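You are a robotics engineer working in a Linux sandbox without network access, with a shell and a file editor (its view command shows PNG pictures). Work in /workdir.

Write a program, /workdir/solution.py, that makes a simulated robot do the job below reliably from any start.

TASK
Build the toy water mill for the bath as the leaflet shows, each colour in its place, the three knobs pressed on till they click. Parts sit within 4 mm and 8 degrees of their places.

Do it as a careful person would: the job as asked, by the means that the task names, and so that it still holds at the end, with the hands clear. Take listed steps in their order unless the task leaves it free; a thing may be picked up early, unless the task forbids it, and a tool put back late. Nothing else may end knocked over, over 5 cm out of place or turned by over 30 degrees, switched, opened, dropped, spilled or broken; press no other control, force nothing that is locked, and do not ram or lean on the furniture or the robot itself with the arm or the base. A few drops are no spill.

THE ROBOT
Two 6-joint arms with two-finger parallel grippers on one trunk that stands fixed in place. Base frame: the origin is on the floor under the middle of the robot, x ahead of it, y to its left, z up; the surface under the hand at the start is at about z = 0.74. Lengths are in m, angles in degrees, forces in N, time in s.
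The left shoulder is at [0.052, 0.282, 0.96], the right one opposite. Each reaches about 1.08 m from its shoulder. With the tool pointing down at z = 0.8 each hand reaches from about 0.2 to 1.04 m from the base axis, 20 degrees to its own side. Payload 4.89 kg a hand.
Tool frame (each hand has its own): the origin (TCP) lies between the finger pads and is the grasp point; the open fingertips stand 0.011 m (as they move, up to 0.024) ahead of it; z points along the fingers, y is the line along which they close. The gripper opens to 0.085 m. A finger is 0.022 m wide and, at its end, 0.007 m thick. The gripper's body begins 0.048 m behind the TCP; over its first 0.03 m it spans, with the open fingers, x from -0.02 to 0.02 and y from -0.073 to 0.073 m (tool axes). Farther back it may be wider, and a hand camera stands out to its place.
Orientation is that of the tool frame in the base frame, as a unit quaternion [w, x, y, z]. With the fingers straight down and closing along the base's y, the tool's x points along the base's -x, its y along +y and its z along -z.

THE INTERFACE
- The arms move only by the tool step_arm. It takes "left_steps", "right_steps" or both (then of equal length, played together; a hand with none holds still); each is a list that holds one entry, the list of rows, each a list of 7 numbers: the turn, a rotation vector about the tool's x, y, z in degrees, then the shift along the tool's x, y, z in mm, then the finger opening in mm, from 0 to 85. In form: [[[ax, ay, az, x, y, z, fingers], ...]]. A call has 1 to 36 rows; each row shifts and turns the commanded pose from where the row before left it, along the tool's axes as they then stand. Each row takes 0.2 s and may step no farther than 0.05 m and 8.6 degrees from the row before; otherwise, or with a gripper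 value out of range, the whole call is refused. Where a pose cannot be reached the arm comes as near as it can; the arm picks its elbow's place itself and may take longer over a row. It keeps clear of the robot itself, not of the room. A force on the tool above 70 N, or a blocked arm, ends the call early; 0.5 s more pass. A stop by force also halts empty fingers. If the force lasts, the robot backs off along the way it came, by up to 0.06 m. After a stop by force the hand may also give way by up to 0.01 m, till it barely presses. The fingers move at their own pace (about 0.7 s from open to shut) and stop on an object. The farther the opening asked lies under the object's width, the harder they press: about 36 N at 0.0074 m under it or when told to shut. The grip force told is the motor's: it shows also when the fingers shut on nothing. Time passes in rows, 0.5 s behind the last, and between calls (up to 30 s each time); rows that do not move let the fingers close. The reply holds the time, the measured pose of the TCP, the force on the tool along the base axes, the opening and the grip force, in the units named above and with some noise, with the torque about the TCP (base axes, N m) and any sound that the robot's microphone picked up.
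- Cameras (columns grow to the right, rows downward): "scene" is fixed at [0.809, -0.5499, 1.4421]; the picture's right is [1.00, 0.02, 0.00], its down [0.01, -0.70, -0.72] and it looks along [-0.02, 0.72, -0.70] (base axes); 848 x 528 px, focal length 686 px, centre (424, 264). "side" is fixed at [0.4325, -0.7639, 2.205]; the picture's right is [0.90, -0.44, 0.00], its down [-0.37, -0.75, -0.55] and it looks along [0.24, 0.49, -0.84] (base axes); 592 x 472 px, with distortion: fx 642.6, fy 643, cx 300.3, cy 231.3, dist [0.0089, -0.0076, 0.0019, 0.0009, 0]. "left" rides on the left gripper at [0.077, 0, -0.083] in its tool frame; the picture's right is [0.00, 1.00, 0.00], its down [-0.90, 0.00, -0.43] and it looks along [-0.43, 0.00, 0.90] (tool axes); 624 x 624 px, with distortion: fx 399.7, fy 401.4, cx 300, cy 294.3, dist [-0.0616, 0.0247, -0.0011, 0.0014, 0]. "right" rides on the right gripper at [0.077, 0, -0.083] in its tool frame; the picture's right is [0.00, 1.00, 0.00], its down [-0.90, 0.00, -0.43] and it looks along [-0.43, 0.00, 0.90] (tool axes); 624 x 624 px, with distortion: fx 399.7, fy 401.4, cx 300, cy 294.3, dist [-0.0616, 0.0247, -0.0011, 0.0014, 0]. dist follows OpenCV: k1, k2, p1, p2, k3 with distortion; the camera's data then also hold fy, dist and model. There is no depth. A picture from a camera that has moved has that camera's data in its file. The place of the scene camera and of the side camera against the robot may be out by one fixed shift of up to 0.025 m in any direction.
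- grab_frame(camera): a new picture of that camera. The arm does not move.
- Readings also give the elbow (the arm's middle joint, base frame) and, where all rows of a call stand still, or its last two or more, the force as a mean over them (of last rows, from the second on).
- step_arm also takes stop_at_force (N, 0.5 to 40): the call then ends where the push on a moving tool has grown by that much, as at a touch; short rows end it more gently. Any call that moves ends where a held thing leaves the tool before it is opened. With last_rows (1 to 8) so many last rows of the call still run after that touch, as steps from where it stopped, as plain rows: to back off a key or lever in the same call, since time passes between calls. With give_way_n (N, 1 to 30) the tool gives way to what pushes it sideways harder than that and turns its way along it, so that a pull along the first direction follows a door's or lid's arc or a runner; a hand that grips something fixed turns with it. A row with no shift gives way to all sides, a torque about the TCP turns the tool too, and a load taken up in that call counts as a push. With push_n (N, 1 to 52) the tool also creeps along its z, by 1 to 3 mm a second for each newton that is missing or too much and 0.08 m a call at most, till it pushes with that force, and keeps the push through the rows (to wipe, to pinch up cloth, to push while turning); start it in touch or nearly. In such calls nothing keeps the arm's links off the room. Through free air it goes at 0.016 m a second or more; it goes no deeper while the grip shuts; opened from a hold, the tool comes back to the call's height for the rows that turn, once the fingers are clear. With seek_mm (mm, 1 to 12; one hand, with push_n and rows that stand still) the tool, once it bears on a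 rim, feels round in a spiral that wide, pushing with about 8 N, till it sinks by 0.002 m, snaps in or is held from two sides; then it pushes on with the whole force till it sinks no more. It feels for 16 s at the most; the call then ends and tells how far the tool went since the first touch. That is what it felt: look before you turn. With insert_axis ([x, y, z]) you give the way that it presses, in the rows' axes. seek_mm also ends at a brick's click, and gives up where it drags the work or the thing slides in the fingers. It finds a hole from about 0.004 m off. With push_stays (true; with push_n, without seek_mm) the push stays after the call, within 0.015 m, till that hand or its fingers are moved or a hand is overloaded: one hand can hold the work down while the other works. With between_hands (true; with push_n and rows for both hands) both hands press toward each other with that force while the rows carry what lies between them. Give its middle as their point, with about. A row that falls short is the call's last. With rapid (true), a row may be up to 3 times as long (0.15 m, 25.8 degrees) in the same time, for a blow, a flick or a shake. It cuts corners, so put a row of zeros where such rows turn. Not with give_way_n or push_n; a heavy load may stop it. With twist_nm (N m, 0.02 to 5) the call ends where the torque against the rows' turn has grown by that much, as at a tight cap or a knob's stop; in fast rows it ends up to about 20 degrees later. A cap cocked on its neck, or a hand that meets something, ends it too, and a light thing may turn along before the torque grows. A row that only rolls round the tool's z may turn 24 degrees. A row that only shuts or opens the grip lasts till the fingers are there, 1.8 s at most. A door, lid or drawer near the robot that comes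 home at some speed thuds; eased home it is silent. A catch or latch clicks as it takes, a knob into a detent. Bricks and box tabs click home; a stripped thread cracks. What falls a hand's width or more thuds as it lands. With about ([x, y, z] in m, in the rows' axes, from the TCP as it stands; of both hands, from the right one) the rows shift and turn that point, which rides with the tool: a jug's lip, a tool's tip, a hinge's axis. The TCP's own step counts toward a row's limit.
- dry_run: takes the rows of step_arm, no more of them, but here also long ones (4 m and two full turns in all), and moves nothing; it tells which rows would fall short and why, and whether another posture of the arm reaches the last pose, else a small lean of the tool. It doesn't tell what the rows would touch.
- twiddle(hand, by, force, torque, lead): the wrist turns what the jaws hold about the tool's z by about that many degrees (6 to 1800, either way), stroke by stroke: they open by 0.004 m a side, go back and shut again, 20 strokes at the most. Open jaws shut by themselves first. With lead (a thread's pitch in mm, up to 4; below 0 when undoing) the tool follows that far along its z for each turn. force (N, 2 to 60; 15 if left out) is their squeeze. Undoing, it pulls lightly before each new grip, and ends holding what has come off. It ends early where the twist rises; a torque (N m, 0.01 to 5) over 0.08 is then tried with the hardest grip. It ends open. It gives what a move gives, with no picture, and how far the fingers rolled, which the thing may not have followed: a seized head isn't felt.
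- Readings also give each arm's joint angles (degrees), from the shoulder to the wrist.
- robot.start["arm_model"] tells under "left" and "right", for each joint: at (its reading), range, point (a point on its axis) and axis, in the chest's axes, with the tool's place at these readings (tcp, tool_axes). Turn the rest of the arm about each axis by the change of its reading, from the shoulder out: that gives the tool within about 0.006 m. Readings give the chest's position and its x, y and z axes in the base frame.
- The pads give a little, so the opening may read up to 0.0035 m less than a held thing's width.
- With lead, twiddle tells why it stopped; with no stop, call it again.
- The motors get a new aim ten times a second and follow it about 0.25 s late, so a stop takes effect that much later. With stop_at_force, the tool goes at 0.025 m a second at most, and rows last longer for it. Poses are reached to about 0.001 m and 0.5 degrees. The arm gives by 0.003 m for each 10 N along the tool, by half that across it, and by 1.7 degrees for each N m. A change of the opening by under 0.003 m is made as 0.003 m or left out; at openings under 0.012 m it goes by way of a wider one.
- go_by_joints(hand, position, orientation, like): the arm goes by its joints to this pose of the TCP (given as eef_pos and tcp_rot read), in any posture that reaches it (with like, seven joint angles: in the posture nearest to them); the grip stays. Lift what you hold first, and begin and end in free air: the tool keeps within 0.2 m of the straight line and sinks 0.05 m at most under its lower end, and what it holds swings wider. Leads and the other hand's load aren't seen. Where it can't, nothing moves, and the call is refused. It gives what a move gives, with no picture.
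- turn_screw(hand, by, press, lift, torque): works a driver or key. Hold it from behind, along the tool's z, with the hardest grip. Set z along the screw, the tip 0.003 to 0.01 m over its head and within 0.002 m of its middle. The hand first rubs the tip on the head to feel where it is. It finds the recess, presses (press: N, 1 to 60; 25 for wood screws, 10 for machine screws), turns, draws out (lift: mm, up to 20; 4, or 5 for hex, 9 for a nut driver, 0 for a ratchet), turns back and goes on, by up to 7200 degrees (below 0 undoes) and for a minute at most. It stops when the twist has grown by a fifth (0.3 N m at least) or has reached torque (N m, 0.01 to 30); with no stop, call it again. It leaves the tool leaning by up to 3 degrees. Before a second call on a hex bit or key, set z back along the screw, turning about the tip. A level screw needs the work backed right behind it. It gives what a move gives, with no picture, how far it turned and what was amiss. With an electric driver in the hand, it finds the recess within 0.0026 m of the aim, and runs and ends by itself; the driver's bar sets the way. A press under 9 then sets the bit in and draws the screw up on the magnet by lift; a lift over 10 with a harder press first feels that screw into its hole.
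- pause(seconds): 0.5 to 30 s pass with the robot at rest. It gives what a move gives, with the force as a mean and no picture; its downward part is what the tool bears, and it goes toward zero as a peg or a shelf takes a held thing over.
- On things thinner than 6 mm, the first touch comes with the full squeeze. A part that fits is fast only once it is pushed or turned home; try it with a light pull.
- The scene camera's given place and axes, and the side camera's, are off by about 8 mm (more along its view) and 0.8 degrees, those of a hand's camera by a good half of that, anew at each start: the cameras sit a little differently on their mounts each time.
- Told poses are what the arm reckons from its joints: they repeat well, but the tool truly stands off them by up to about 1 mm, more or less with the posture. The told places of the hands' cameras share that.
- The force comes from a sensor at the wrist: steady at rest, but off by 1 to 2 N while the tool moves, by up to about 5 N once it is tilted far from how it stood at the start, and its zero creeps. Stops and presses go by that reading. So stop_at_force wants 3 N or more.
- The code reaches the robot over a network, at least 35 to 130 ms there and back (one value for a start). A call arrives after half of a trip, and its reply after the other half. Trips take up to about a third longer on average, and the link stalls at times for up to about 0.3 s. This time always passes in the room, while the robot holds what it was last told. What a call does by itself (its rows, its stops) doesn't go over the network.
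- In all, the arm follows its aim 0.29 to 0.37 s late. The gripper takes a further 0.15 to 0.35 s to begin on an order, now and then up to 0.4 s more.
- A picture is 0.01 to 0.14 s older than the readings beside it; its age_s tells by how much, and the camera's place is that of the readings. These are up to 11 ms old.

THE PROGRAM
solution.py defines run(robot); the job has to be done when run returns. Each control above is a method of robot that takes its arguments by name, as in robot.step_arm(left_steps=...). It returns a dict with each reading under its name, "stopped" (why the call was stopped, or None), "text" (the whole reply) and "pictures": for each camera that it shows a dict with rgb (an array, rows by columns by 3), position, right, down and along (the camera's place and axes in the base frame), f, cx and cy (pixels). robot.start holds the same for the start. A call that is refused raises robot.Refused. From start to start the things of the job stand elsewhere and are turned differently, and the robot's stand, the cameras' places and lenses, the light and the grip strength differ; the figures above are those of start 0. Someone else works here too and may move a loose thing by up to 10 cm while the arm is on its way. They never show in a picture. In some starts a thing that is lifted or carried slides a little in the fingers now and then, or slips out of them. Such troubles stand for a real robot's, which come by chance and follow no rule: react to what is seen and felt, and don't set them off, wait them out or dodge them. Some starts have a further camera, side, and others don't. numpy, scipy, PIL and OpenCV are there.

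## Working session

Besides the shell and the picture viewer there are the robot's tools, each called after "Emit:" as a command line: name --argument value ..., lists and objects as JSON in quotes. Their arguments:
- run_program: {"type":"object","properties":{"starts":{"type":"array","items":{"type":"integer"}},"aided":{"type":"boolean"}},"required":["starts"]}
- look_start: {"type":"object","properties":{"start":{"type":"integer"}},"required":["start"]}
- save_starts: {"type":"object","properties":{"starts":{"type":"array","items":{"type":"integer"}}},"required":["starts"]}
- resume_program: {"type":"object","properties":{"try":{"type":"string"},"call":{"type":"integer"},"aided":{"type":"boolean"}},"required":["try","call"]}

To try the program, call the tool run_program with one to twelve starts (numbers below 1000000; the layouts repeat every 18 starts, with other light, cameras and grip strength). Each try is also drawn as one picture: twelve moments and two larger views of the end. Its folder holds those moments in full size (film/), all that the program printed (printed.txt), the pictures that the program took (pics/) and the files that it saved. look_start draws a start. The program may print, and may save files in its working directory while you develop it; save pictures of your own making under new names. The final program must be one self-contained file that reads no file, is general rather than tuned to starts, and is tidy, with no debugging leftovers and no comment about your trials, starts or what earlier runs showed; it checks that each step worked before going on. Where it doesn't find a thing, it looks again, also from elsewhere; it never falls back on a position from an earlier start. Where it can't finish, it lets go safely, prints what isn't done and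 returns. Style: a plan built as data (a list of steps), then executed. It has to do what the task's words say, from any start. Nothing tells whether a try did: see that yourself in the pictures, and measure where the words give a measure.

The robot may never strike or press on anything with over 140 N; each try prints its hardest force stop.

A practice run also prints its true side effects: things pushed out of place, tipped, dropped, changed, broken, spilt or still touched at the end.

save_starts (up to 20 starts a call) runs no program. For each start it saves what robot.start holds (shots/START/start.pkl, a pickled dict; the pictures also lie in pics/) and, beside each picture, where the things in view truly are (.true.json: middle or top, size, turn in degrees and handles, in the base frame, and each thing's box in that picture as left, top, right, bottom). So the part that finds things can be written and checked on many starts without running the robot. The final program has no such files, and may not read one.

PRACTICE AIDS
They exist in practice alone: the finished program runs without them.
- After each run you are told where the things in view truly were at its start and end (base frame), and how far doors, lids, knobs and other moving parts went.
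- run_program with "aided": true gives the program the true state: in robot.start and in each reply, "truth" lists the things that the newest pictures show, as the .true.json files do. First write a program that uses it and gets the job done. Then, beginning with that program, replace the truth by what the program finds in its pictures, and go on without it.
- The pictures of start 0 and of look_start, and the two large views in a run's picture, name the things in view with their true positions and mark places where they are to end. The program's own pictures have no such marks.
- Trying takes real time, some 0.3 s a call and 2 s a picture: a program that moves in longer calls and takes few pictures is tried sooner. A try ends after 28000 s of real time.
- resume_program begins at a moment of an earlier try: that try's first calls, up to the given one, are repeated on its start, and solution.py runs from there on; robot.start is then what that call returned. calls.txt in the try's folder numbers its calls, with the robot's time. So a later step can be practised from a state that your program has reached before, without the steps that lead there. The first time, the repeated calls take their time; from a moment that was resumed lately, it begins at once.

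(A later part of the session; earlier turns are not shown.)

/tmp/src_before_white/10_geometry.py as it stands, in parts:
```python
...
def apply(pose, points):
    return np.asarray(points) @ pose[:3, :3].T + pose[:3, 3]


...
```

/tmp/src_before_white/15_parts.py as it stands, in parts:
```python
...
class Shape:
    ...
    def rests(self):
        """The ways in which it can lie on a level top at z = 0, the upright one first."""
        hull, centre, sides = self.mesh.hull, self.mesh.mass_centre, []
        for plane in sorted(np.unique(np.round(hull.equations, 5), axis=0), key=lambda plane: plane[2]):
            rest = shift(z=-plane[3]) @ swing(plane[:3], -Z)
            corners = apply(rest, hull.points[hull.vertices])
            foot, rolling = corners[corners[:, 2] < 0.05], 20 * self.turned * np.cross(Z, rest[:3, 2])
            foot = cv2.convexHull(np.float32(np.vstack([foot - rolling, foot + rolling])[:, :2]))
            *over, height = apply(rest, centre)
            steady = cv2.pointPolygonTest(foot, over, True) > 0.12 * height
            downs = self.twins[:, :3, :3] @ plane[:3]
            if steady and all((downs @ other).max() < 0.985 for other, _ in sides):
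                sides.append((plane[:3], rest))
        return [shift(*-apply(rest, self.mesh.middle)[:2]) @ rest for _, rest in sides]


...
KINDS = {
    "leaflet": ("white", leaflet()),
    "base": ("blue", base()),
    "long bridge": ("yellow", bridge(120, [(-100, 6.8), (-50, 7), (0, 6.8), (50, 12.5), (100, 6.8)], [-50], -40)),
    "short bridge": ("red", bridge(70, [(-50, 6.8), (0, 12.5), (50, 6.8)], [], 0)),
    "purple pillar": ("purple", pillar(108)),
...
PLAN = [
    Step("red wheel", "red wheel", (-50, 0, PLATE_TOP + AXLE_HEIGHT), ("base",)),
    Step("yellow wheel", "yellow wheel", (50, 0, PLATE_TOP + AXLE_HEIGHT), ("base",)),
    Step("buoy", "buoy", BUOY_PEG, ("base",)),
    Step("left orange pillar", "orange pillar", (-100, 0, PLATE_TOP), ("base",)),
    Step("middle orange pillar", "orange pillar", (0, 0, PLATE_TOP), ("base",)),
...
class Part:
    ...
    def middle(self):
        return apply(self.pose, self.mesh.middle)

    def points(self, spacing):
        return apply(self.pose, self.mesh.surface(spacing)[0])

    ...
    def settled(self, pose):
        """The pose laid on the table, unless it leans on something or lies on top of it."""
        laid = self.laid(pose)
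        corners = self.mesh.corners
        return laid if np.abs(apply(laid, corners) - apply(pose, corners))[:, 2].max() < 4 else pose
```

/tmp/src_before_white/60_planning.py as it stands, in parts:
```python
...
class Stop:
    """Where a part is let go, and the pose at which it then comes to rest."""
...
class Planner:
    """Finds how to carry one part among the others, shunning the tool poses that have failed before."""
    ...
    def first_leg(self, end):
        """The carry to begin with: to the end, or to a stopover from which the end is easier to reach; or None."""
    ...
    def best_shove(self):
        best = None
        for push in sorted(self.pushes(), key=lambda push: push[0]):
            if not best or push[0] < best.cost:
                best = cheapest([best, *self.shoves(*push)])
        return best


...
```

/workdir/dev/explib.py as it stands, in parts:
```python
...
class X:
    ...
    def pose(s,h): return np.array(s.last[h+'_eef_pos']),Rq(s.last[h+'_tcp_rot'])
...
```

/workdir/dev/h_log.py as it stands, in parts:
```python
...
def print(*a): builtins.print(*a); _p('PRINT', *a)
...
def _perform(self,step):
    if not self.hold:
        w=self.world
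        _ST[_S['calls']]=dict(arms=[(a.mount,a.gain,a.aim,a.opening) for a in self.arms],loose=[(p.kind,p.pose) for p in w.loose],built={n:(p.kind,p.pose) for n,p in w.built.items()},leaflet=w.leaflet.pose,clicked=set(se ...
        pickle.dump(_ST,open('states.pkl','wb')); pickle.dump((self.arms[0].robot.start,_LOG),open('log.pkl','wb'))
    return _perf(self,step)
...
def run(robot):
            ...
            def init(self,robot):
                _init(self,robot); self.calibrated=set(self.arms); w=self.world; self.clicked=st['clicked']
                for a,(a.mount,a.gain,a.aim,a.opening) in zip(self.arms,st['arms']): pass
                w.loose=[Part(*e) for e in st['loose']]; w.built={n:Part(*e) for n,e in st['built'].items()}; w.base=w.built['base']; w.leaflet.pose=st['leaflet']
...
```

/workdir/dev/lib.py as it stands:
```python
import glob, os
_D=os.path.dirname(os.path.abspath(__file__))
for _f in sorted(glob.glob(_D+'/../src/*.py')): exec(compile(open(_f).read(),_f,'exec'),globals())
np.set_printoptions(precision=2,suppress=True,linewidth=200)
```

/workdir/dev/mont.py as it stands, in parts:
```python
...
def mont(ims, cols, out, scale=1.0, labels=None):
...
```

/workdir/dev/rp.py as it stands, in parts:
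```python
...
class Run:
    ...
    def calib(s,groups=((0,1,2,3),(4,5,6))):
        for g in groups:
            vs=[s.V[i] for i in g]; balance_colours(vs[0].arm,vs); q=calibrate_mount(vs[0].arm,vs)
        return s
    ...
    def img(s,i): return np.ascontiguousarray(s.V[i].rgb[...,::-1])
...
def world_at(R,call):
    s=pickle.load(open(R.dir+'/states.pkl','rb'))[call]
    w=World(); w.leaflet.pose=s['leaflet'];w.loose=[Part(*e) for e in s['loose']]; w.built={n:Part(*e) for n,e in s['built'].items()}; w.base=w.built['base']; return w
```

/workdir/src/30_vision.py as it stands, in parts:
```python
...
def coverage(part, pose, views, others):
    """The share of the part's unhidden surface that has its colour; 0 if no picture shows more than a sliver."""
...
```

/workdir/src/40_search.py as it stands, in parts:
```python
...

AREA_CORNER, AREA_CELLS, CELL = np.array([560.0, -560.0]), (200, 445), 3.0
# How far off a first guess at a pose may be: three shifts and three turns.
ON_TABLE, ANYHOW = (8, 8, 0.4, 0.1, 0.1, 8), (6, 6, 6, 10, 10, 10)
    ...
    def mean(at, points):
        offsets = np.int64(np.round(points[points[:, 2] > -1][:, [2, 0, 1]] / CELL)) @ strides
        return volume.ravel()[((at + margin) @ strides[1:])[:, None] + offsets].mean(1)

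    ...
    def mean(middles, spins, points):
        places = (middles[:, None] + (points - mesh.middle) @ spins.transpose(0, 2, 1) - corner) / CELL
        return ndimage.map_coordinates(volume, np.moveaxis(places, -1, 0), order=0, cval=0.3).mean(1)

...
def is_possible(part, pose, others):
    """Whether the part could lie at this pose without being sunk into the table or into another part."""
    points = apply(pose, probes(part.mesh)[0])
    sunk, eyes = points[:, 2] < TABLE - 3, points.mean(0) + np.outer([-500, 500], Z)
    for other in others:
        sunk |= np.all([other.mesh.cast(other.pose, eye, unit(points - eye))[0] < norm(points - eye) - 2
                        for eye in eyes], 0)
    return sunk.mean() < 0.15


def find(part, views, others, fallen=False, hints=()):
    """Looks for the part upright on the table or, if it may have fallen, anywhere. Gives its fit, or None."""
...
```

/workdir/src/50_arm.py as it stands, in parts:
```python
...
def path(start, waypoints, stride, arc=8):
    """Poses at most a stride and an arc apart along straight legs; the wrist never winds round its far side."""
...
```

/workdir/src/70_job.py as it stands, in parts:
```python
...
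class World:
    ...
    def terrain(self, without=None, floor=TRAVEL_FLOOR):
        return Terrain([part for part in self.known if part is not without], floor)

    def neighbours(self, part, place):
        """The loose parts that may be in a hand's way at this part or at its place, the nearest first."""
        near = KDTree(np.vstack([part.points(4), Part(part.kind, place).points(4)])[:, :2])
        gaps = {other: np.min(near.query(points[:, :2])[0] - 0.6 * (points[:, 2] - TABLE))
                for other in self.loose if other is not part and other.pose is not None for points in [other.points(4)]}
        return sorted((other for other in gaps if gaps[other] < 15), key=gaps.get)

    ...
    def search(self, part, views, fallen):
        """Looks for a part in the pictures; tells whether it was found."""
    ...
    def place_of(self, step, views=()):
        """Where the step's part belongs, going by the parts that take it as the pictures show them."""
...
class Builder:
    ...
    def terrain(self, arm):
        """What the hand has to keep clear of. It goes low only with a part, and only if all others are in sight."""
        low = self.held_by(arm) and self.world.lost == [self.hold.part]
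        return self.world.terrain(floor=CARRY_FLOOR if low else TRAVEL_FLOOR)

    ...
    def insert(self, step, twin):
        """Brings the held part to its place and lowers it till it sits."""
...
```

```bash
cd /workdir && sed -n '925,1160p' runs/016_start22*/out.txt | grep -v "^    fit\|^    check.*True\|  #.* [lr] n" | cut -c1-200 | head -90; echo ------; sed -n '205,350p' runs/016_start33*/out.txt | grep -v "^    check.*True" | cut -c1-200 | grep -v "fit [a-km-z]" | head -120
```

```text
  #477 LOOK left pic 158
INSERT  real 1091
FORCED DROP sieve row 12
   at [ 869.9  192.2 1009.3]
PRINT Trouble: the sieve slipped out of the fingers
SURVEY  real 1101
  #484 LOOK left pic 159
    OFF large funnel 197 [0.968, 0.218, 0.76] 64 26.0
  #486 LOOK left pic 160
  #488 LOOK left pic 161
  #490 LOOK left pic 162
  #493 LOOK right pic 163
  #495 LOOK right pic 164
  #497 LOOK right pic 165
    check large funnel False v7 6/108 cov 0.03 off [ 0.16  1.19 -1.12] true-est [  95.     25.35 -170.88] tilt 64 yaw 26.0
INSPECT  real 1119
  #500 LOOK left pic 166
  #502 LOOK left pic 167
  #504 LOOK left pic 168
    check large funnel False v3 7/207 cov 0.03 off [ 0.16  1.19 -1.12] true-est [  95.     25.35 -170.88] tilt 64 yaw 26.0
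TRACK_DOWN  real 1132
    find sieve ('40/85', array([1139. ,   82.1,  751.4]), array([ 0.45,  0.2 , -0.87]), 'true-est [-174.96   36.89    1.63] tilt 0 yaw -165.0') 9.0s
INSPECT  real 1141
TRACK_DOWN  real 1143
    find large funnel ('23/30', array([1038.6,  323. ,  762.2]), array([-0.24,  0.43,  0.87]), 'true-est [ -70.64 -104.98   -2.22] tilt 64 yaw 26.0') 8.4s
INSPECT  real 1151
  #506 LOOK left pic 169
    OFF large funnel 127 [0.968, 0.218, 0.76] 64 26.0
    OFF sieve 179 [0.964, 0.119, 0.753] 0 -165.0
  #508 LOOK left pic 170
    find large funnel None 6.8s
  #510 LOOK left pic 171
  #512 LOOK left pic 172
  #514 LOOK left pic 173
  #517 LOOK right pic 174
  #519 LOOK right pic 175
INSPECT  real 1182
  #522 LOOK left pic 176
  #524 LOOK left pic 177
  #527 LOOK left pic 178
TRACK_DOWN  real 1196
    find large funnel ('130/166', array([968.2, 218.9, 760.3]), array([0.89, 0.09, 0.44]), 'true-est [-0.23 -0.93 -0.31] tilt 64 yaw 26.0') 13.2s
INSPECT  real 1209
  #529 LOOK left pic 179
  #531 LOOK left pic 180
  #533 LOOK left pic 181
    find large funnel ('98/107', array([968.5, 219. , 760. ]), array([0.89, 0.09, 0.44]), 'true-est [-0.53 -0.96 -0.01] tilt 64 yaw 26.0') 4.9s
PERFORM large funnel call 533 real 1227
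MAKE_WAY  real 1228
SHOVE  real 1228
PRINT Trouble: no free way was found
SURVEY  real 1229
  #535 LOOK left pic 182
  #537 LOOK left pic 183
  #539 LOOK left pic 184
  #541 LOOK left pic 185
  #544 LOOK right pic 186
  #546 LOOK right pic 187
  #548 LOOK right pic 188
PERFORM large funnel call 548 real 1250
MAKE_WAY  real 1251
SHOVE  real 1251
PRINT Trouble: the large funnel couldn't be grasped as it lay
SURVEY  real 1269
  #556 LOOK left pic 189
  #558 LOOK left pic 190
  #560 LOOK left pic 191
  #562 LOOK left pic 192
  #565 LOOK right pic 193
  #567 LOOK right pic 194
  #569 LOOK right pic 195
TRACK_DOWN  real 1288
    find sieve ('33/76', array([1122.8,   82.7,  753. ]), array([-0.,  0., -1.]), 'true-est [-158.75   36.3     0.01] tilt 0 yaw -165.0') 5.6s
INSPECT  real 1293
TRACK_DOWN  real 1294
    find large funnel ('42/48', array([968.3, 269.9, 756.1]), array([0.88, 0.17, 0.44]), 'true-est [-3.31  1.12  3.91] tilt 64 yaw 25.0') 5.9s
INSPECT  real 1300
  #572 LOOK left pic 196
    OFF sieve 163 [0.964, 0.119, 0.753] 0 -165.0
  #574 LOOK left pic 197
  #576 LOOK left pic 198
    find large funnel ('173/190', array([965.3, 271.6, 759.8]), array([0.89, 0.09, 0.44]), 'true-est [-0.31 -0.61  0.17] tilt 64 yaw 25.0') 5.4s
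PERFORM large funnel call 576 real 1323
TAKE large funnel left cost 8.3 w 56 bite 4 -33/107>30/-44 real 1323
  #578 LOOK left pic 199
  #580 LOOK left pic 200
INSERT  real 1336
  #584 LOOK left pic 201
    held large funnel 70/79 d [ 0.24 -0.51 -0.28  0.03  0.7  -0.01] true-est [ 0.37 -1.02 -0.15] tilt 1 yaw -114.0
  #586 LOOK left pic 202
------
  #110 t274 l n13  [661.3 181.1 877.6] F [-0.32, -0.37, -0.59] w 62.5  g-p [-0.1 -1.4 -1. ]
  #111 LOOK left pic 37
    fit long bridge v1 329/358 cov 0.96 at [666.7 140.  764.9] d [-0.   -0.06 -0.1   0.02  0.01  0.04] true-est [-0.71 -0.04  0.1 ] tilt 0 yaw -82.0
  #112 t280 l n7 6 [661.6 179.8 763.1] F [-0.07, -0.27, 0.03] w 62.5  g-p [-0.4 -0.1 -0.4]
  #113 LOOK left pic 38
    fit long bridge v1 225/296 cov 0.97 at [666.3 139.8 764.8] d [-0.38 -0.29 -0.23 -0.01  0.    0.  ] true-est [-0.32  0.24  0.23] tilt 0 yaw -82.0
  #114 t282 l n1  [661.6 179.8 763.1] F [-0.1, -0.21, 0.23] w 49.9 
INSERT  real 278
  #115 t285 l n9  [661.9 179.7 785.9] F [-0.33, 0.04, -1.13] w 49.9  g-p [-0.7 -0.  -0.5]
FORCED DROP long bridge row 10
  #116 t288 l n13  [874.6 192.7 906.6] F [-0.3, -0.3, -0.5] w 67.5 
   at [874.6 192.7 906.6]
  #118 t292 l n1  [874.5 192.7 906. ] F [-0.61, -0.18, -0.19] w 43.6  g-p [ 0.1  0.4 -0.4]
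PRINT Trouble: the long bridge slipped out of the fingers
SURVEY  real 286
  #119 t296 l n19  [710.8 169.9 990.8] F [0.13, -0.03, -0.54] w 85.1  g-p [-0.8  0.1 -0.8]
  #120 LOOK left pic 39
  #121 t299 l n8  [ 810.1  189.2 1020.1] F [-1.03, -0.65, -0.26] w 45.1  g-p [-0.1  0.8 -0.1]
  #122 LOOK left pic 40
  #123 t302 l n11  [ 810.2  389.7 1020.8] F [0.39, -0.78, -0.73] w 85.1  g-p [-0.2  0.3 -0.8]
  #124 LOOK left pic 41
  #125 t305 l n8  [699.7 429.6 990.7] F [-0.31, -0.12, -0.08] w 45.1  g-p [ 0.3  0.4 -0.7]
  #126 LOOK left pic 42
  #127 t308 l n11  [ 520.4  499.8 1039.6] F [-0.29, -0.23, -0.39] w 45.1  g-p [-0.4  0.2  0.4]
  #128 t313 r n20  [ 701.  -130.5  990.1] F [0.15, 0.09, 0.16] w 85.1  g-p [-1.   0.5 -0.1]
  #129 LOOK right pic 43
  #130 t315 r n7  [ 809.9 -150.3 1020.1] F [-0.3, -0.39, -0.36] w 45.1  g-p [ 0.1  0.3 -0.1]
  #131 LOOK right pic 44
  #132 t318 r n10  [ 799.7  -31.2 1019.4] F [-0.69, 0.13, -0.08] w 85.1  g-p [0.3 1.2 0.6]
  #133 LOOK right pic 45
    fit large funnel v7 159/160 cov 0.87 at [797.6 372.1 762. ] d [-0.16  0.08  0.   -0.    0.    2.59] true-est [-0.57 -0.07 -0.  ] tilt 0 yaw -66.0
TRACK_DOWN  real 308
    find long bridge ('623/689', array([735.9, 149.5, 766.4]), array([-0.07,  0.96, -0.27]), 'true-est [0.08 0.47 0.63] tilt 106 yaw -131.0') 8.7s
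INSPECT  real 317
  #134 t335 r n26  [ 520.3 -479.8 1040.9] F [0.15, -0.1, -0.13] w 85.1  g-p [-0.3 -0.2 -0.9]
  #135 t340 l n21  [685.  150.6 874.1] F [0.02, -0.87, -0.57] w 85.1  g-p [ 0.2 -1.1  1. ]
  #136 LOOK left pic 46
  #137 t346 l n22  [757.8 103.8 875.1] F [1.1, 0.7, -0.65] w 85.1  g-p [-0.4 -0.2  0. ]
  #138 LOOK left pic 47
  #139 t353 l n33  [757.6 182.4 874.8] F [-1.8, -1.0, 0.3] w 85.1 
  #140 t356 l n8  [757.3 196.  875. ] F [-2.08, -0.56, 0.62] w 85.1  g-p [ 0.1 -0.5  0.1]
  #141 LOOK left pic 48
    find long bridge ('915/1019', array([735.8, 150.1, 767.7]), array([-0.07,  0.96, -0.28]), 'true-est [ 0.19 -0.13 -0.75] tilt 106 yaw -131.0') 6.2s
TRACK_DOWN  real 344
    find red knob ('109/109', array([734.3, 210.8, 749.8]), array([0., 0., 1.]), '') 5.2s
INSPECT  real 349
  #142 t372 l n22  [683.5 210.3 873. ] F [-0.04, -0.86, -0.94] w 85.1  g-p [ 0.1  0.5 -0.2]
  #143 LOOK left pic 49
  #144 t378 l n22  [755.4 165.  873.1] F [0.79, 0.5, -0.62] w 85.1  g-p [ 0.3 -0.1 -0.3]
  #145 LOOK left pic 50
  #146 t385 l n33  [756.1 243.6 875. ] F [-1.8, -0.8, 0.1] w 85.1 
  #147 t388 l n8  [756.5 256.6 873.2] F [-2.4, -0.54, 0.11] w 85.1  g-p [-0.8  0.2 -0.4]
  #148 LOOK left pic 51
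    find red knob ('116/121', array([734. , 210.8, 750.7]), array([-0.,  0.,  1.]), '') 3.7s
TRACK_DOWN  real 371
    find white knob ('62/74', array([705.9, 156.5, 749.6]), array([-0.,  0.,  1.]), '') 5.9s
INSPECT  real 377
  #149 t402 l n22  [655.1 156.9 873. ] F [0.33, -0.81, -1.15] w 85.1  g-p [ 0.1 -0.4 -0.2]
  #150 LOOK left pic 52
  #151 t408 l n22  [727.  110.5 872.7] F [0.94, 0.37, -0.96] w 85.1  g-p [0.4 0.  0.1]
  #152 LOOK left pic 53
  #153 t415 l n33  [727.7 187.2 875.5] F [-2.3, -1.0, -0.2] w 85.1 
  #154 t418 l n9  [727.4 202.4 872.8] F [-2.09, -0.52, 0.02] w 85.1  g-p [-0.  0. -0.]
  #155 LOOK left pic 54
    find white knob ('84/114', array([705.9, 156.4, 750.5]), array([0., 0., 1.]), '') 3.5s
TRACK_DOWN  real 398
    find white knob ('49/61', array([648.5, 120.8, 750.4]), array([ 0., -0.,  1.]), '') 5.8s
INSPECT  real 404
  #156 t432 l n22  [597.4 121.  873.6] F [-0.09, -0.81, -1.01] w 85.1  g-p [ 0.4 -0.2 -0.8]
  #157 LOOK left pic 55
  #158 t438 l n22  [670.3  75.  873. ] F [1.02, 0.2, -0.97] w 85.1  g-p [-0.3 -0.2 -0.2]
  #159 LOOK left pic 56
  #160 t445 l n33  [670.9 153.1 875.2] F [-2.0, -0.9, 0.2] w 85.1 
  #161 t448 l n8  [670.2 166.4 872.6] F [-2.41, -0.82, 0.26] w 85.1  g-p [-0.2  0.3  0.2]
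  #162 LOOK left pic 57
    find white knob ('105/146', array([648.2, 120.3, 750.7]), array([0., 0., 1.]), '') 3.8s
PERFORM long bridge call 162 real 424
MAKE_WAY  real 424
TAKE red knob left cost 5.0 w 22 bite 7 8/-28>7/2 real 425
  #163 t458 l n18  [732.2 212.3 871.4] F [-1.04, -0.93, -0.2] w 33.2  g-p [-0.1 -0.4 -0.9]
  #164 LOOK left pic 58
  #165 t464 l n6 6 [732.7 211.4 767.1] F [-0.97, -0.66, 0.0] w 33.2  g-p [-0.4  0.3  0. ]
  #166 LOOK left pic 59
  #167 t466 l n1  [732.7 211.4 767.1] F [-0.99, -0.63, 0.11] w 21.6 
PUT_DOWN  real 436
  #168 t469 l n9  [732.8 211.6 840.2] F [-1.14, -0.7, -0.7] w 21.6  g-p [-0.5  0.1 -0. ]
  #169 t471 l n8  [657.9 249.6 788.4] F [-0.38, -0.76, 0.01] w 21.6  g-p [-0.1  0.3  0.7]
  #170 LOOK left pic 60
    held red knob 36/36 d [-0.01 -0.03 -0.14 -0.03  0.23 -0.01] 
  #171 t473 l n4 6 [658.1 249.7 777.2] F [-0.36, -0.56, -0.27] w 21.6  g-p [-0.4  0.2 -1. ]
  #172 t476 l n10 5 [658.1 249.7 767.2] F [-1.29, -0.7, 3.78] w 21.6  g-p [-0.4  0.2 -2. ]
RELEASE  real 446
  #173 t478 l n1  [658.2 249.7 767.2] F [-0.55, -0.5, -0.2] w 29.9 
  #174 t480 l n9  [658.  249.7 882.8] F [-0.92, -0.57, -0.45] w 29.9  g-p [-0.3  0.2  0.2]
PRINT Trouble: the long bridge couldn't be grasped as it lay
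SURVEY  real 448
  #175 t483 l n9  [710.4 170.3 990. ] F [-0.8, -0.3, -0.5] w 85.1  g-p [-0.4 -0.3  0. ]
```

```bash
cd /workdir && sed -n '1120,1200p' runs/016_start22*/out.txt | grep -v "^    fit\|^    check.*True" | cut -c1-200 | grep -v "LOOK" | head -50; echo ------; sed -n '350,640p' runs/016_start33*/out.txt | grep -v "^    check.*True\|LOOK\|^  #" | cut -c1-200 | grep -v "fit [a-km-z]" | head -80
```

```text
PERFORM large funnel call 576 real 1323
TAKE large funnel left cost 8.3 w 56 bite 4 -33/107>30/-44 real 1323
  #577 t1440 l n34  [957.  293.1 954.8] F [1.14, 1.49, -3.31] w 68.0  g-p [-0.4  0.1 -0.4]
  #579 t1448 l n8 6 [957.3 293.3 781. ] F [0.95, 1.24, -2.63] w 68.0  g-p [ 0.  -0.  -0.1]
  #581 t1450 l n1  [957.3 293.4 781.1] F [1.01, 1.16, -2.57] w 56.4 
INSERT  real 1336
  #582 t1452 l n9  [957.2 293.2 918.1] F [0.5, 0.42, -2.78] w 56.4  g-p [0.1 0.1 0. ]
  #583 t1459 l n28  [866.4 197.4 993.2] F [0.9, 1.33, -2.85] w 56.4  g-p [ 0.5 -0.1 -0.3]
    held large funnel 70/79 d [ 0.24 -0.51 -0.28  0.03  0.7  -0.01] true-est [ 0.37 -1.02 -0.15] tilt 1 yaw -114.0
  #585 t1461 l n4 6 [866.3 197.1 979.2] F [1.57, 0.79, -2.84] w 56.4  g-p [-0.1  0.6  0.2]
    held large funnel 72/79 d [ 0.14 -0.18 -0.13  0.19  0.25 -0.04] true-est [ 0.1  -0.61 -0.05] tilt 0 yaw -114.0
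  #587 t1462 l n4  [865.9 198.3 973.6] F [1.17, 0.85, -2.69] w 56.4  g-p [-0.1 -0.4 -0.1]
  #588 t1465 l n11 5 [866.  198.  961.7] F [0.54, 1.14, 1.02] w 56.4  g-p [-0.2 -0.1 -1.7]
RELEASE  real 1352
  #589 t1467 l n1  [865.9 198.2 959.8] F [0.96, 1.0, -1.63] w 64.3 
  #590 t1469 l n9  [866.  198.2 994.6] F [1.19, 1.2, -3.34] w 64.3  g-p [-0.2 -0.3  0.6]
PERFORM sieve call 591 real 1356
MAKE_WAY  real 1357
SHOVE  real 1357
PRINT Trouble: the sieve couldn't be grasped as it lay
SURVEY  real 1360
  #592 t1475 l n11  [709.9 170.4 989.5] F [0.79, 0.98, -1.53] w 85.3  g-p [ 0.1 -0.4  0.5]
  #594 t1478 l n8  [ 810.1  190.2 1019.8] F [0.92, 1.14, -2.56] w 45.2  g-p [-0.1 -0.2  0.2]
  #596 t1481 l n11  [ 810.2  390.4 1019.3] F [0.58, 0.38, -2.42] w 85.3  g-p [-0.2 -0.4  0.7]
  #598 t1483 l n8  [700.2 430.5 989.6] F [0.57, 1.19, -1.68] w 45.2  g-p [-0.2 -0.5  0.4]
  #600 t1486 l n11  [ 519.8  499.4 1039.6] F [0.88, 1.37, -1.47] w 45.2  g-p [0.2 0.6 0.4]
  #601 t1491 r n20  [ 699.6 -130.2  990.3] F [0.53, -0.24, 0.34] w 85.3  g-p [ 0.4  0.2 -0.3]
  #603 t1493 r n8  [ 810.2 -150.1 1019.4] F [0.33, -0.45, -0.48] w 45.2  g-p [-0.2  0.1  0.6]
  #605 t1496 r n10  [ 799.8  -29.7 1020.1] F [0.39, -0.38, -0.02] w 85.3  g-p [ 0.2 -0.3 -0.1]
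TRACK_DOWN  real 1379
    find sieve ('36/79', array([1123.9,   81.5,  753. ]), array([-0., -0., -1.]), 'true-est [-159.85   37.52   -0.03] tilt 0 yaw -165.0') 6.0s
INSPECT  real 1385
PERFORM sieve call 606 real 1386
MAKE_WAY  real 1387
SHOVE  real 1387
PRINT Trouble: the sieve couldn't be grasped as it lay
SURVEY  real 1389
  #607 t1516 r n26  [ 519.8 -480.2 1040.7] F [1.05, -0.34, -0.16] w 85.3  g-p [ 0.2  0.2 -0.7]
  #608 t1520 l n20  [710.5 170.8 989.7] F [0.06, 1.44, -1.36] w 85.3  g-p [-0.5 -0.8  0.3]
  #610 t1523 l n8  [ 810.4  190.6 1019.7] F [0.73, 1.0, -2.79] w 45.2  g-p [-0.4 -0.6  0.3]
  #612 t1526 l n11  [ 809.8  390.3 1020.2] F [1.02, 0.86, -2.39] w 85.3  g-p [ 0.2 -0.3 -0.2]
------
    fit long bridge v7 657/772 cov 0.84 at [735.6 151.5 766.9] d [-0.25  1.42 -0.8   0.01  0.03 -0.56] true-est [-0.56  0.46  0.05] tilt 106 yaw -132.0
    fit large funnel v7 157/158 cov 0.87 at [797.6 372.1 761.9] d [ 0.02 -0.   -0.09 -0.    0.    3.87] true-est [-0.59 -0.07  0.09] tilt 0 yaw -66.0
PERFORM long bridge call 189 real 469
MAKE_WAY  real 470
TAKE green pillar right cost 3.9 w 22 bite 16 15/3>15/3 real 474
PUT_DOWN  real 484
    held green pillar 90/90 d [-0.06  0.06  0.01  0.1  -0.21  0.02] true-est [-0.06  0.33  0.14] tilt 0 yaw -103.0
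RELEASE  real 494
PRINT Trouble: the long bridge couldn't be grasped as it lay
SURVEY  real 496
    fit long bridge v7 676/758 cov 0.85 at [735.6 151.3 766.5] d [-0.   -0.21 -0.45  0.01  0.03 -0.12] true-est [-0.55  0.67  0.5 ] tilt 106 yaw -132.0
    fit large funnel v7 147/148 cov 0.87 at [797.6 372.1 761.8] d [ 0.05  0.04 -0.16 -0.    0.01  4.22] true-est [-0.65 -0.11  0.16] tilt 0 yaw -66.0
PERFORM long bridge call 217 real 523
MAKE_WAY  real 523
SHOVE  real 523
PRINT Trouble: the long bridge couldn't be grasped as it lay
SURVEY  real 544
    fit large funnel v7 156/158 cov 0.87 at [797.5 372.1 762.1] d [-0.11 -0.01  0.08 -0.   -0.    4.  ] true-est [-0.54 -0.1  -0.08] tilt 0 yaw -66.0
TRACK_DOWN  real 563
    find long bridge ('687/769', array([725.2, 104.7, 766.1]), array([-0.06,  0.97, -0.24]), 'true-est [-0.23  0.28  0.91] tilt 104 yaw -123.0') 6.8s
INSPECT  real 570
    find long bridge ('822/928', array([725.1, 105.1, 767.6]), array([-0.06,  0.97, -0.25]), 'true-est [-0.1  -0.12 -0.63] tilt 104 yaw -123.0') 7.6s
PERFORM long bridge call 246 real 596
MAKE_WAY  real 596
TAKE white knob left cost 4.4 w 22 bite 7 7/-7>7/-7 real 599
PUT_DOWN  real 609
FORCED DROP white knob row 7
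   at [731.4 250.5 788.7]
PRINT Trouble: the white knob slipped out of the fingers
SURVEY  real 615
    fit long bridge v7 723/774 cov 0.89 at [724.9 104.4 766.8] d [-0.19 -0.75 -0.83  0.01  0.03  0.08] true-est [0.09 0.63 0.21] tilt 104 yaw -123.0
    fit large funnel v7 158/158 cov 0.86 at [797.7 371.7 761.9] d [ 0.16 -0.41 -0.09 -0.    0.    4.24] true-est [-0.71  0.31  0.09] tilt 0 yaw -66.0
TRACK_DOWN  real 633
    find white knob ('75/103', array([733.8, 248.5, 749.8]), array([ 0., -0.,  1.]), '') 4.2s
INSPECT  real 638
    find white knob ('110/142', array([733.5, 248.3, 750.7]), array([-0., -0.,  1.]), '') 3.1s
PERFORM long bridge call 279 real 655
MAKE_WAY  real 655
SHOVE  real 655
PRINT Trouble: the long bridge couldn't be grasped as it lay
SURVEY  real 668
    fit large funnel v7 152/155 cov 0.88 at [797.8 372.2 761.9] d [ 0.1   0.53 -0.14 -0.01  0.01  3.3 ] true-est [-0.8  -0.22  0.14] tilt 0 yaw -66.0
TRACK_DOWN  real 684
    find long bridge None 13.9s
INSPECT  real 716
TRACK_DOWN  real 730
    find long bridge None 12.5s
PERFORM long bridge call 319 real 742
PRINT Trouble: no long bridge is found
```

```bash
cd /workdir/dev && cat > /tmp/v.py <<'EOF'
import sys; sys.path.insert(0,'/workdir/dev')
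from rp import *
R=Run('016_start33').calib()
ks=[i for i,a in enumerate(R.at) if 285<a<320]
print(ks,[t for t in R.T[ks[0]] if 'long' in t['name']])
mont([R.img(i) for i in (46,47,ks[0],ks[1],ks[4],ks[-3])],3,'/workdir/view/a.png',0.8)
EOF
python3 /tmp/v.py
```

```text
[101, 102, 103, 104, 105, 106, 107, 108, 109, 110, 111, 112, 113, 114, 115] [{'name': 'long mill bridge', 'centre': [0.699, 0.127, 0.765], 'size': [0.24, 0.05, 0.05], 'yaw': -120.0, 'tilt': 90, 'foot_top_z': [0.74, 0.79]}]
```

View /workdir/view/a.png

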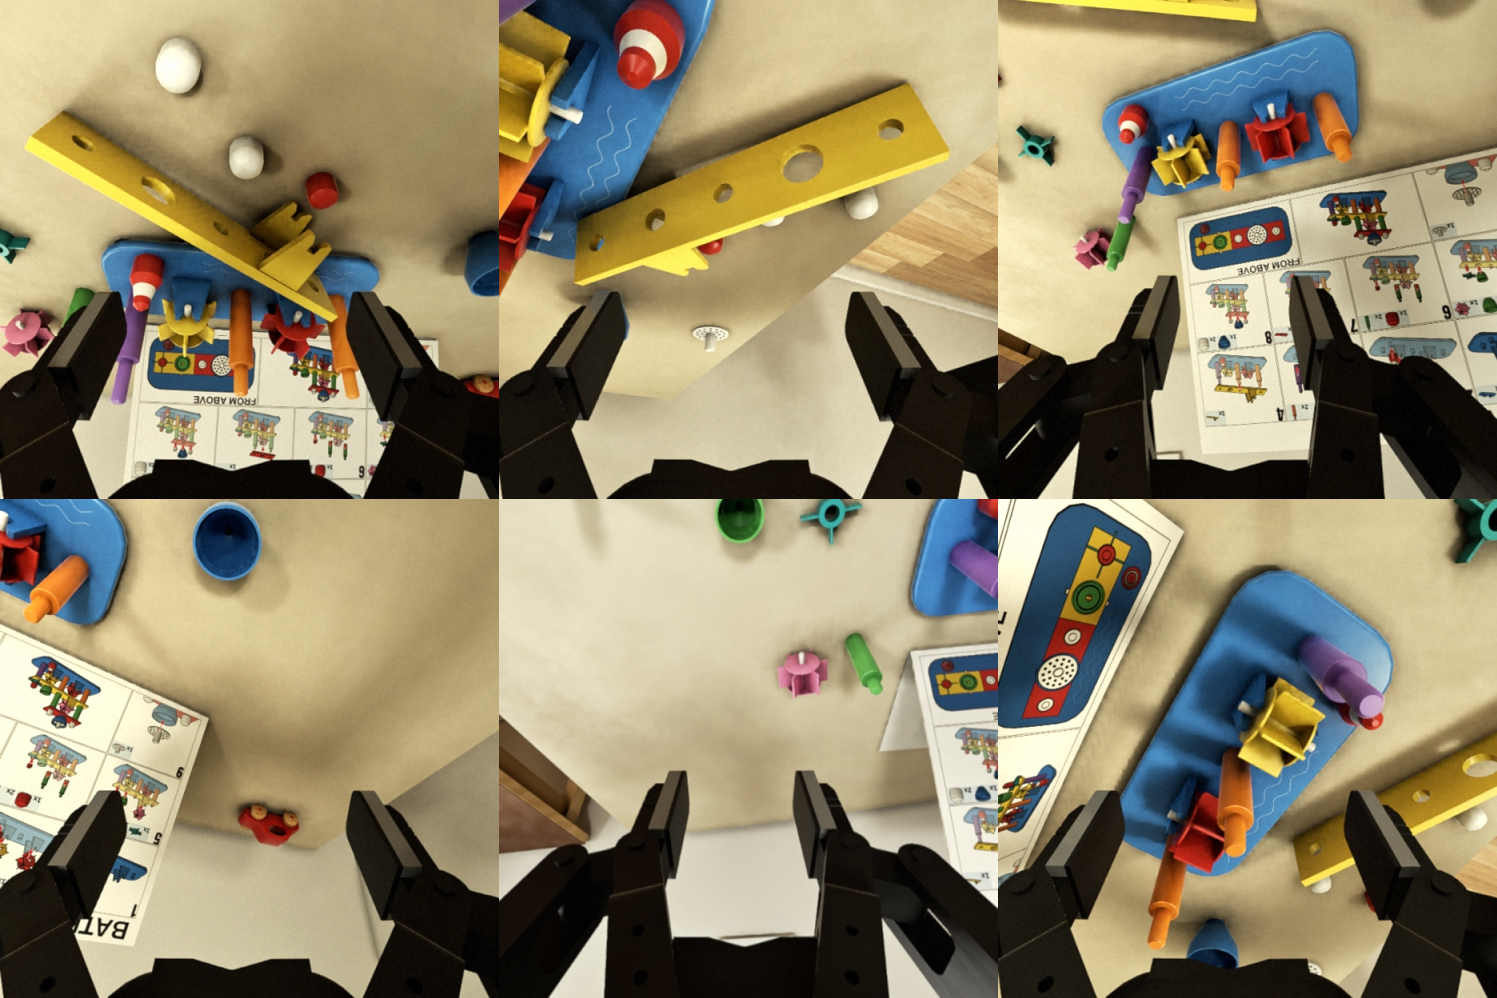

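```bash
cd /workdir/dev && cat > /tmp/v.py <<'EOF'
import sys; sys.path.insert(0,'/workdir/dev')
from rp import *
R=Run('016_start33').calib()
w=world_at(R,319); p=[q for q in w.loose if q.kind=='long bridge'][0]
print([(q.kind,q.pose is not None and q.middle.round()) for q in w.loose if 'knob' in q.kind])
V=R.V[99:106]
print([r[2,:3] for r in p.shape.rests])
import rp,lib
_f=fit_part
def ff(part,pose,views,others,freedom,*a):
    f=_f(part,pose,views,others,freedom,*a)
    if len(a[0])==3: print('ON' if freedom is ON_TABLE else 'ANY',apply(f.pose,part.mesh.middle).round(),f.pose[2,:3],'%d/%d'%(f.count,f.expected),is_possible(part,f.pose,others),'%.2f'%coverage(part,f.pose,views,others))
    return f
lib.fit_part=ff
print(find(p,V,w.known,True,[]))
mont([R.img(i) for i in (99,100,102,103)],4,'/workdir/view/a.png',0.7)
EOF
python3 /tmp/v.py
```

```text
[('red knob', array([660., 250., 750.])), ('white knob', array([734., 249., 750.])), ('white knob', array([646., 120., 751.]))]
[array([0., 0., 1.]), array([-0.25,  0.  , -0.97])]
ANY [692. 177. 868.] [ 0.82  0.46 -0.34] 111/430 True 0.45
ANY [673. 131. 836.] [-0.79  0.49 -0.37] 86/542 True 0.47
ANY [953.  52. 796.] [ 0.64 -0.71 -0.28] 23/172 True 0.18
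ANY [967. 241. 768.] [ 0.66  0.22 -0.72] 30/191 False 0.00
ANY [690. 176. 876.] [-0.06 -0.3   0.95] 46/717 True 0.08
ANY [689. 180. 869.] [-0.23  0.17 -0.96] 70/472 True 0.10
ANY [668. 109. 864.] [0.06 0.05 1.  ] 35/672 True 0.09
ANY [658. 124. 872.] [-0.39 -0.42 -0.82] 9/552 True 0.05
ANY [938.  52. 811.] [-0.24 -0.25  0.94] 25/483 True 0.01
ANY [950.  64. 801.] [-0.33  0.27 -0.91] 40/406 True 0.10
ANY [681. 159. 857.] [ 0.57  0.8  -0.18] 100/538 True 0.40
ANY [687. 178. 871.] [0.92 0.38 0.08] 30/491 True 0.22
ANY [698. 199. 883.] [ 0.94 -0.2  -0.29] 31/475 True 0.33
ANY [691. 174. 852.] [ 0.63  0.37 -0.68] 61/575 True 0.28
ANY [697. 176. 859.] [ 0.67  0.41 -0.62] 73/554 True 0.28
None
```

View /workdir/view/a.png

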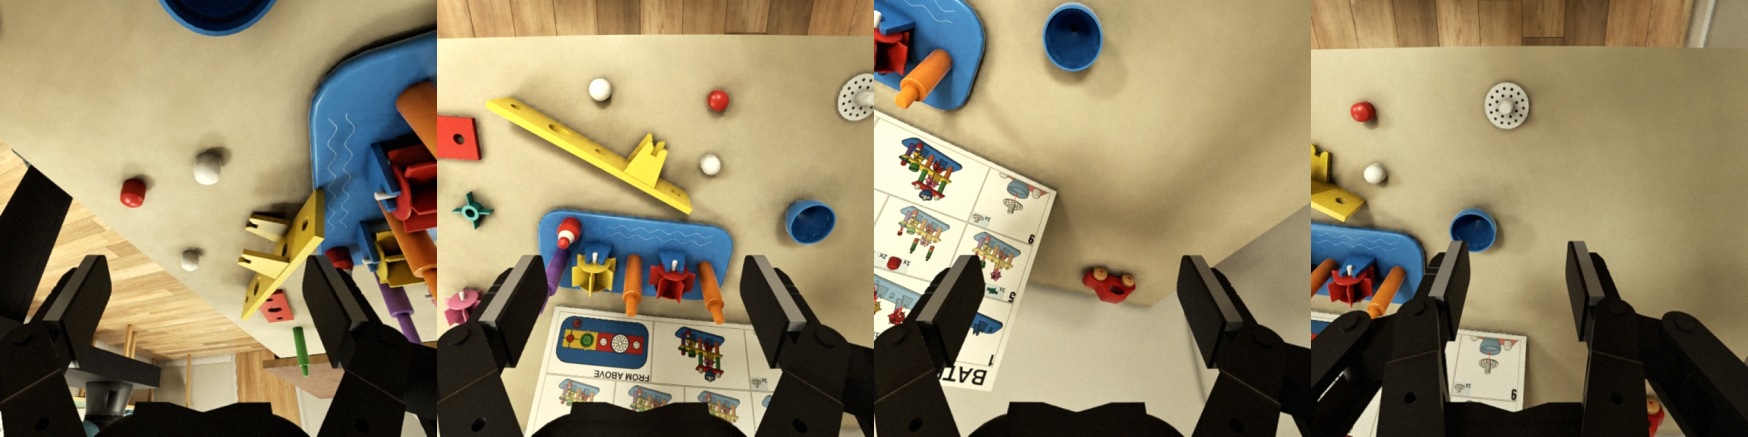

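```bash
cd /workdir/dev && cat > /tmp/v.py <<'EOF'
import sys; sys.path.insert(0,'/workdir/dev')
from lib import *
for k,(c,s) in KINDS.items(): print(k,[r[2,:3].round(2).tolist() for r in s.rests])
EOF
python3 /tmp/v.py > /tmp/r0; sed -i 's/corners\[corners\[:, 2\] < 0.05\]/corners[corners[:, 2] < (0.05 if self.turned else 1.2)]/' ../src/15_parts.py; python3 /tmp/v.py > /tmp/r1; cat /tmp/r0; diff /tmp/r0 /tmp/r1
```

```text
leaflet [[0.0, -0.87, 0.5], [0.0, 0.87, -0.5]]
base [[0.0, 0.0, 1.0], [0.0, -0.73, -0.68], [0.0, 0.0, -1.0]]
long bridge [[0.0, 0.0, 1.0], [-0.25, 0.0, -0.97]]
short bridge [[0.0, 0.0, 1.0], [0.0, 1.0, 0.0]]
purple pillar [[0.0, 0.0, 1.0], [0.99, 0.16, 0.0]]
orange pillar [[0.0, 0.0, 1.0], [0.99, 0.16, 0.0]]
green pillar [[0.0, 0.0, 1.0], [0.99, 0.16, 0.0]]
red wheel [[0.0, 0.0, 1.0], [0.0, 0.85, 0.53]]
yellow wheel [[0.0, 0.0, 1.0], [0.0, 0.85, 0.53]]
pink wheel [[0.0, 0.0, 1.0], [0.0, 0.85, 0.53]]
large funnel [[0.0, 0.0, 1.0], [0.89, 0.09, 0.44], [0.0, 0.0, -1.0]]
small funnel [[0.0, 0.0, 1.0], [0.96, 0.09, 0.25], [0.0, 0.0, -1.0]]
buoy [[0.0, 0.0, 1.0], [0.99, 0.16, 0.0]]
spinner [[0.0, 0.0, 1.0], [0.71, 0.71, 0.0]]
sieve [[0.0, 0.0, 1.0], [0.76, 0.08, -0.64], [0.0, 0.0, -1.0]]
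red knob [[0.0, 0.0, 1.0], [0.99, 0.16, 0.0], [0.0, 0.0, -1.0]]
white knob [[0.0, 0.0, 1.0], [0.99, 0.16, 0.0], [0.0, 0.0, -1.0]]
2,3c2,3
< base [[0.0, 0.0, 1.0], [0.0, -0.73, -0.68], [0.0, 0.0, -1.0]]
< long bridge [[0.0, 0.0, 1.0], [-0.25, 0.0, -0.97]]
---
> base [[0.0, 0.0, 1.0], [0.0, 0.74, -0.67], [0.0, -0.73, -0.68], [0.0, 0.0, -1.0]]
> long bridge [[0.0, 0.0, 1.0], [0.0, 1.0, 0.0], [0.0, -1.0, 0.0], [-0.25, 0.0, -0.97]]
```

```bash
cd /workdir && cat > /tmp/e1.py <<'EOF'
import sys; sys.path.insert(0,'/workdir/dev'); from ed import *
sub('15_parts',[('''            foot, rolling = corners[corners[:, 2] < (0.05 if self.turned else 1.2)], 20 * self.turned * np.cross(Z, rest[:3, 2])
''','''            foot = corners[corners[:, 2] < (0.05 if self.turned else 1.2)]
            rolling = 20 * self.turned * np.cross(Z, rest[:3, 2])
''')])
sub('40_search',[('''AREA_CORNER, AREA_CELLS, CELL = np.array([560.0, -560.0]), (200, 445), 3.0
''','''# The part of the table that is searched, and how far ahead a hand can still get at a thing.
AREA_CORNER, AREA_CELLS, CELL = np.array([560.0, -560.0]), (200, 445), 3.0
FARTHEST = 1070.0
'''),
('''"""Whether the part could lie at this pose without being sunk into the table or into another part."""''','''"""Whether the pose is in reach, and the part could lie there without being sunk into the table or another part."""'''),
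("    return sunk.mean() < 0.15\n","    return sunk.mean() < 0.15 and points[:, 0].min() < FARTHEST\n")])
sub('40_search',[('''"""Whether the pose is in reach, and the part could lie there without being sunk into the table or another part."""''','''"""Whether the part could lie at this pose: in reach, and not sunk into the table or into another part."""''')])
sub('dev/h_log.py',[("arms=[(a.mount,a.gain,a.aim,a.opening)","arms=[(a.mount,a.gain,a.table_warmth,a.aim,a.opening)"),("for a,(a.mount,a.gain,a.aim,a.opening) in","for a,(a.mount,a.gain,a.table_warmth,a.aim,a.opening) in")])
EOF
python3 /tmp/e1.py; cat > /tmp/v.py <<'EOF'
import sys; sys.path.insert(0,'/workdir/dev')
from rp import *
R=Run('016_start33').calib()
w=world_at(R,319); p=[q for q in w.loose if q.kind=='long bridge'][0]
t=time.time(); print(w.search(p,R.V[100:107],True),p.middle,p.pose[2,:3],time.time()-t)
arms=list(R.arms.values()); p.pose=p.settled(p.pose)
pl=Planner(arms,p,w.terrain(p),[]); place=w.place_of(PLAN[6]); t=time.time()
print(pl.first_leg(Stop(place,place)),[o.kind for o in w.neighbours(p,place)]); s=pl.best_shove(); print(s and (s.cost,s.way,s.start[:3,3]),p.pose[:3,2],time.time()-t)
R=Run('016_start22').calib()
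w=world_at(R,606); p=[q for q in w.loose if q.kind=='sieve'][0]; p.pose=None
i=[k for k,a in enumerate(R.at) if 592<=a<=606]
print(w.search(p,[R.V[k] for k in i],True), p.pose is not None and p.middle)
mont([R.img(k) for k in i],4,'/workdir/view/a.png',0.7)
EOF
cd dev; python3 /tmp/v.py
```

```text
True [699.09 127.58 764.32] [0. 1. 0.] 11.638813972473145
None []
(np.float64(31.49672392029825), array([ -0., -60.,   0.]), array([718.75, 210.24, 808.22])) [-0.87  0.5   0.  ] 0.8245406150817871
True [571.1  628.07 752.71]
```

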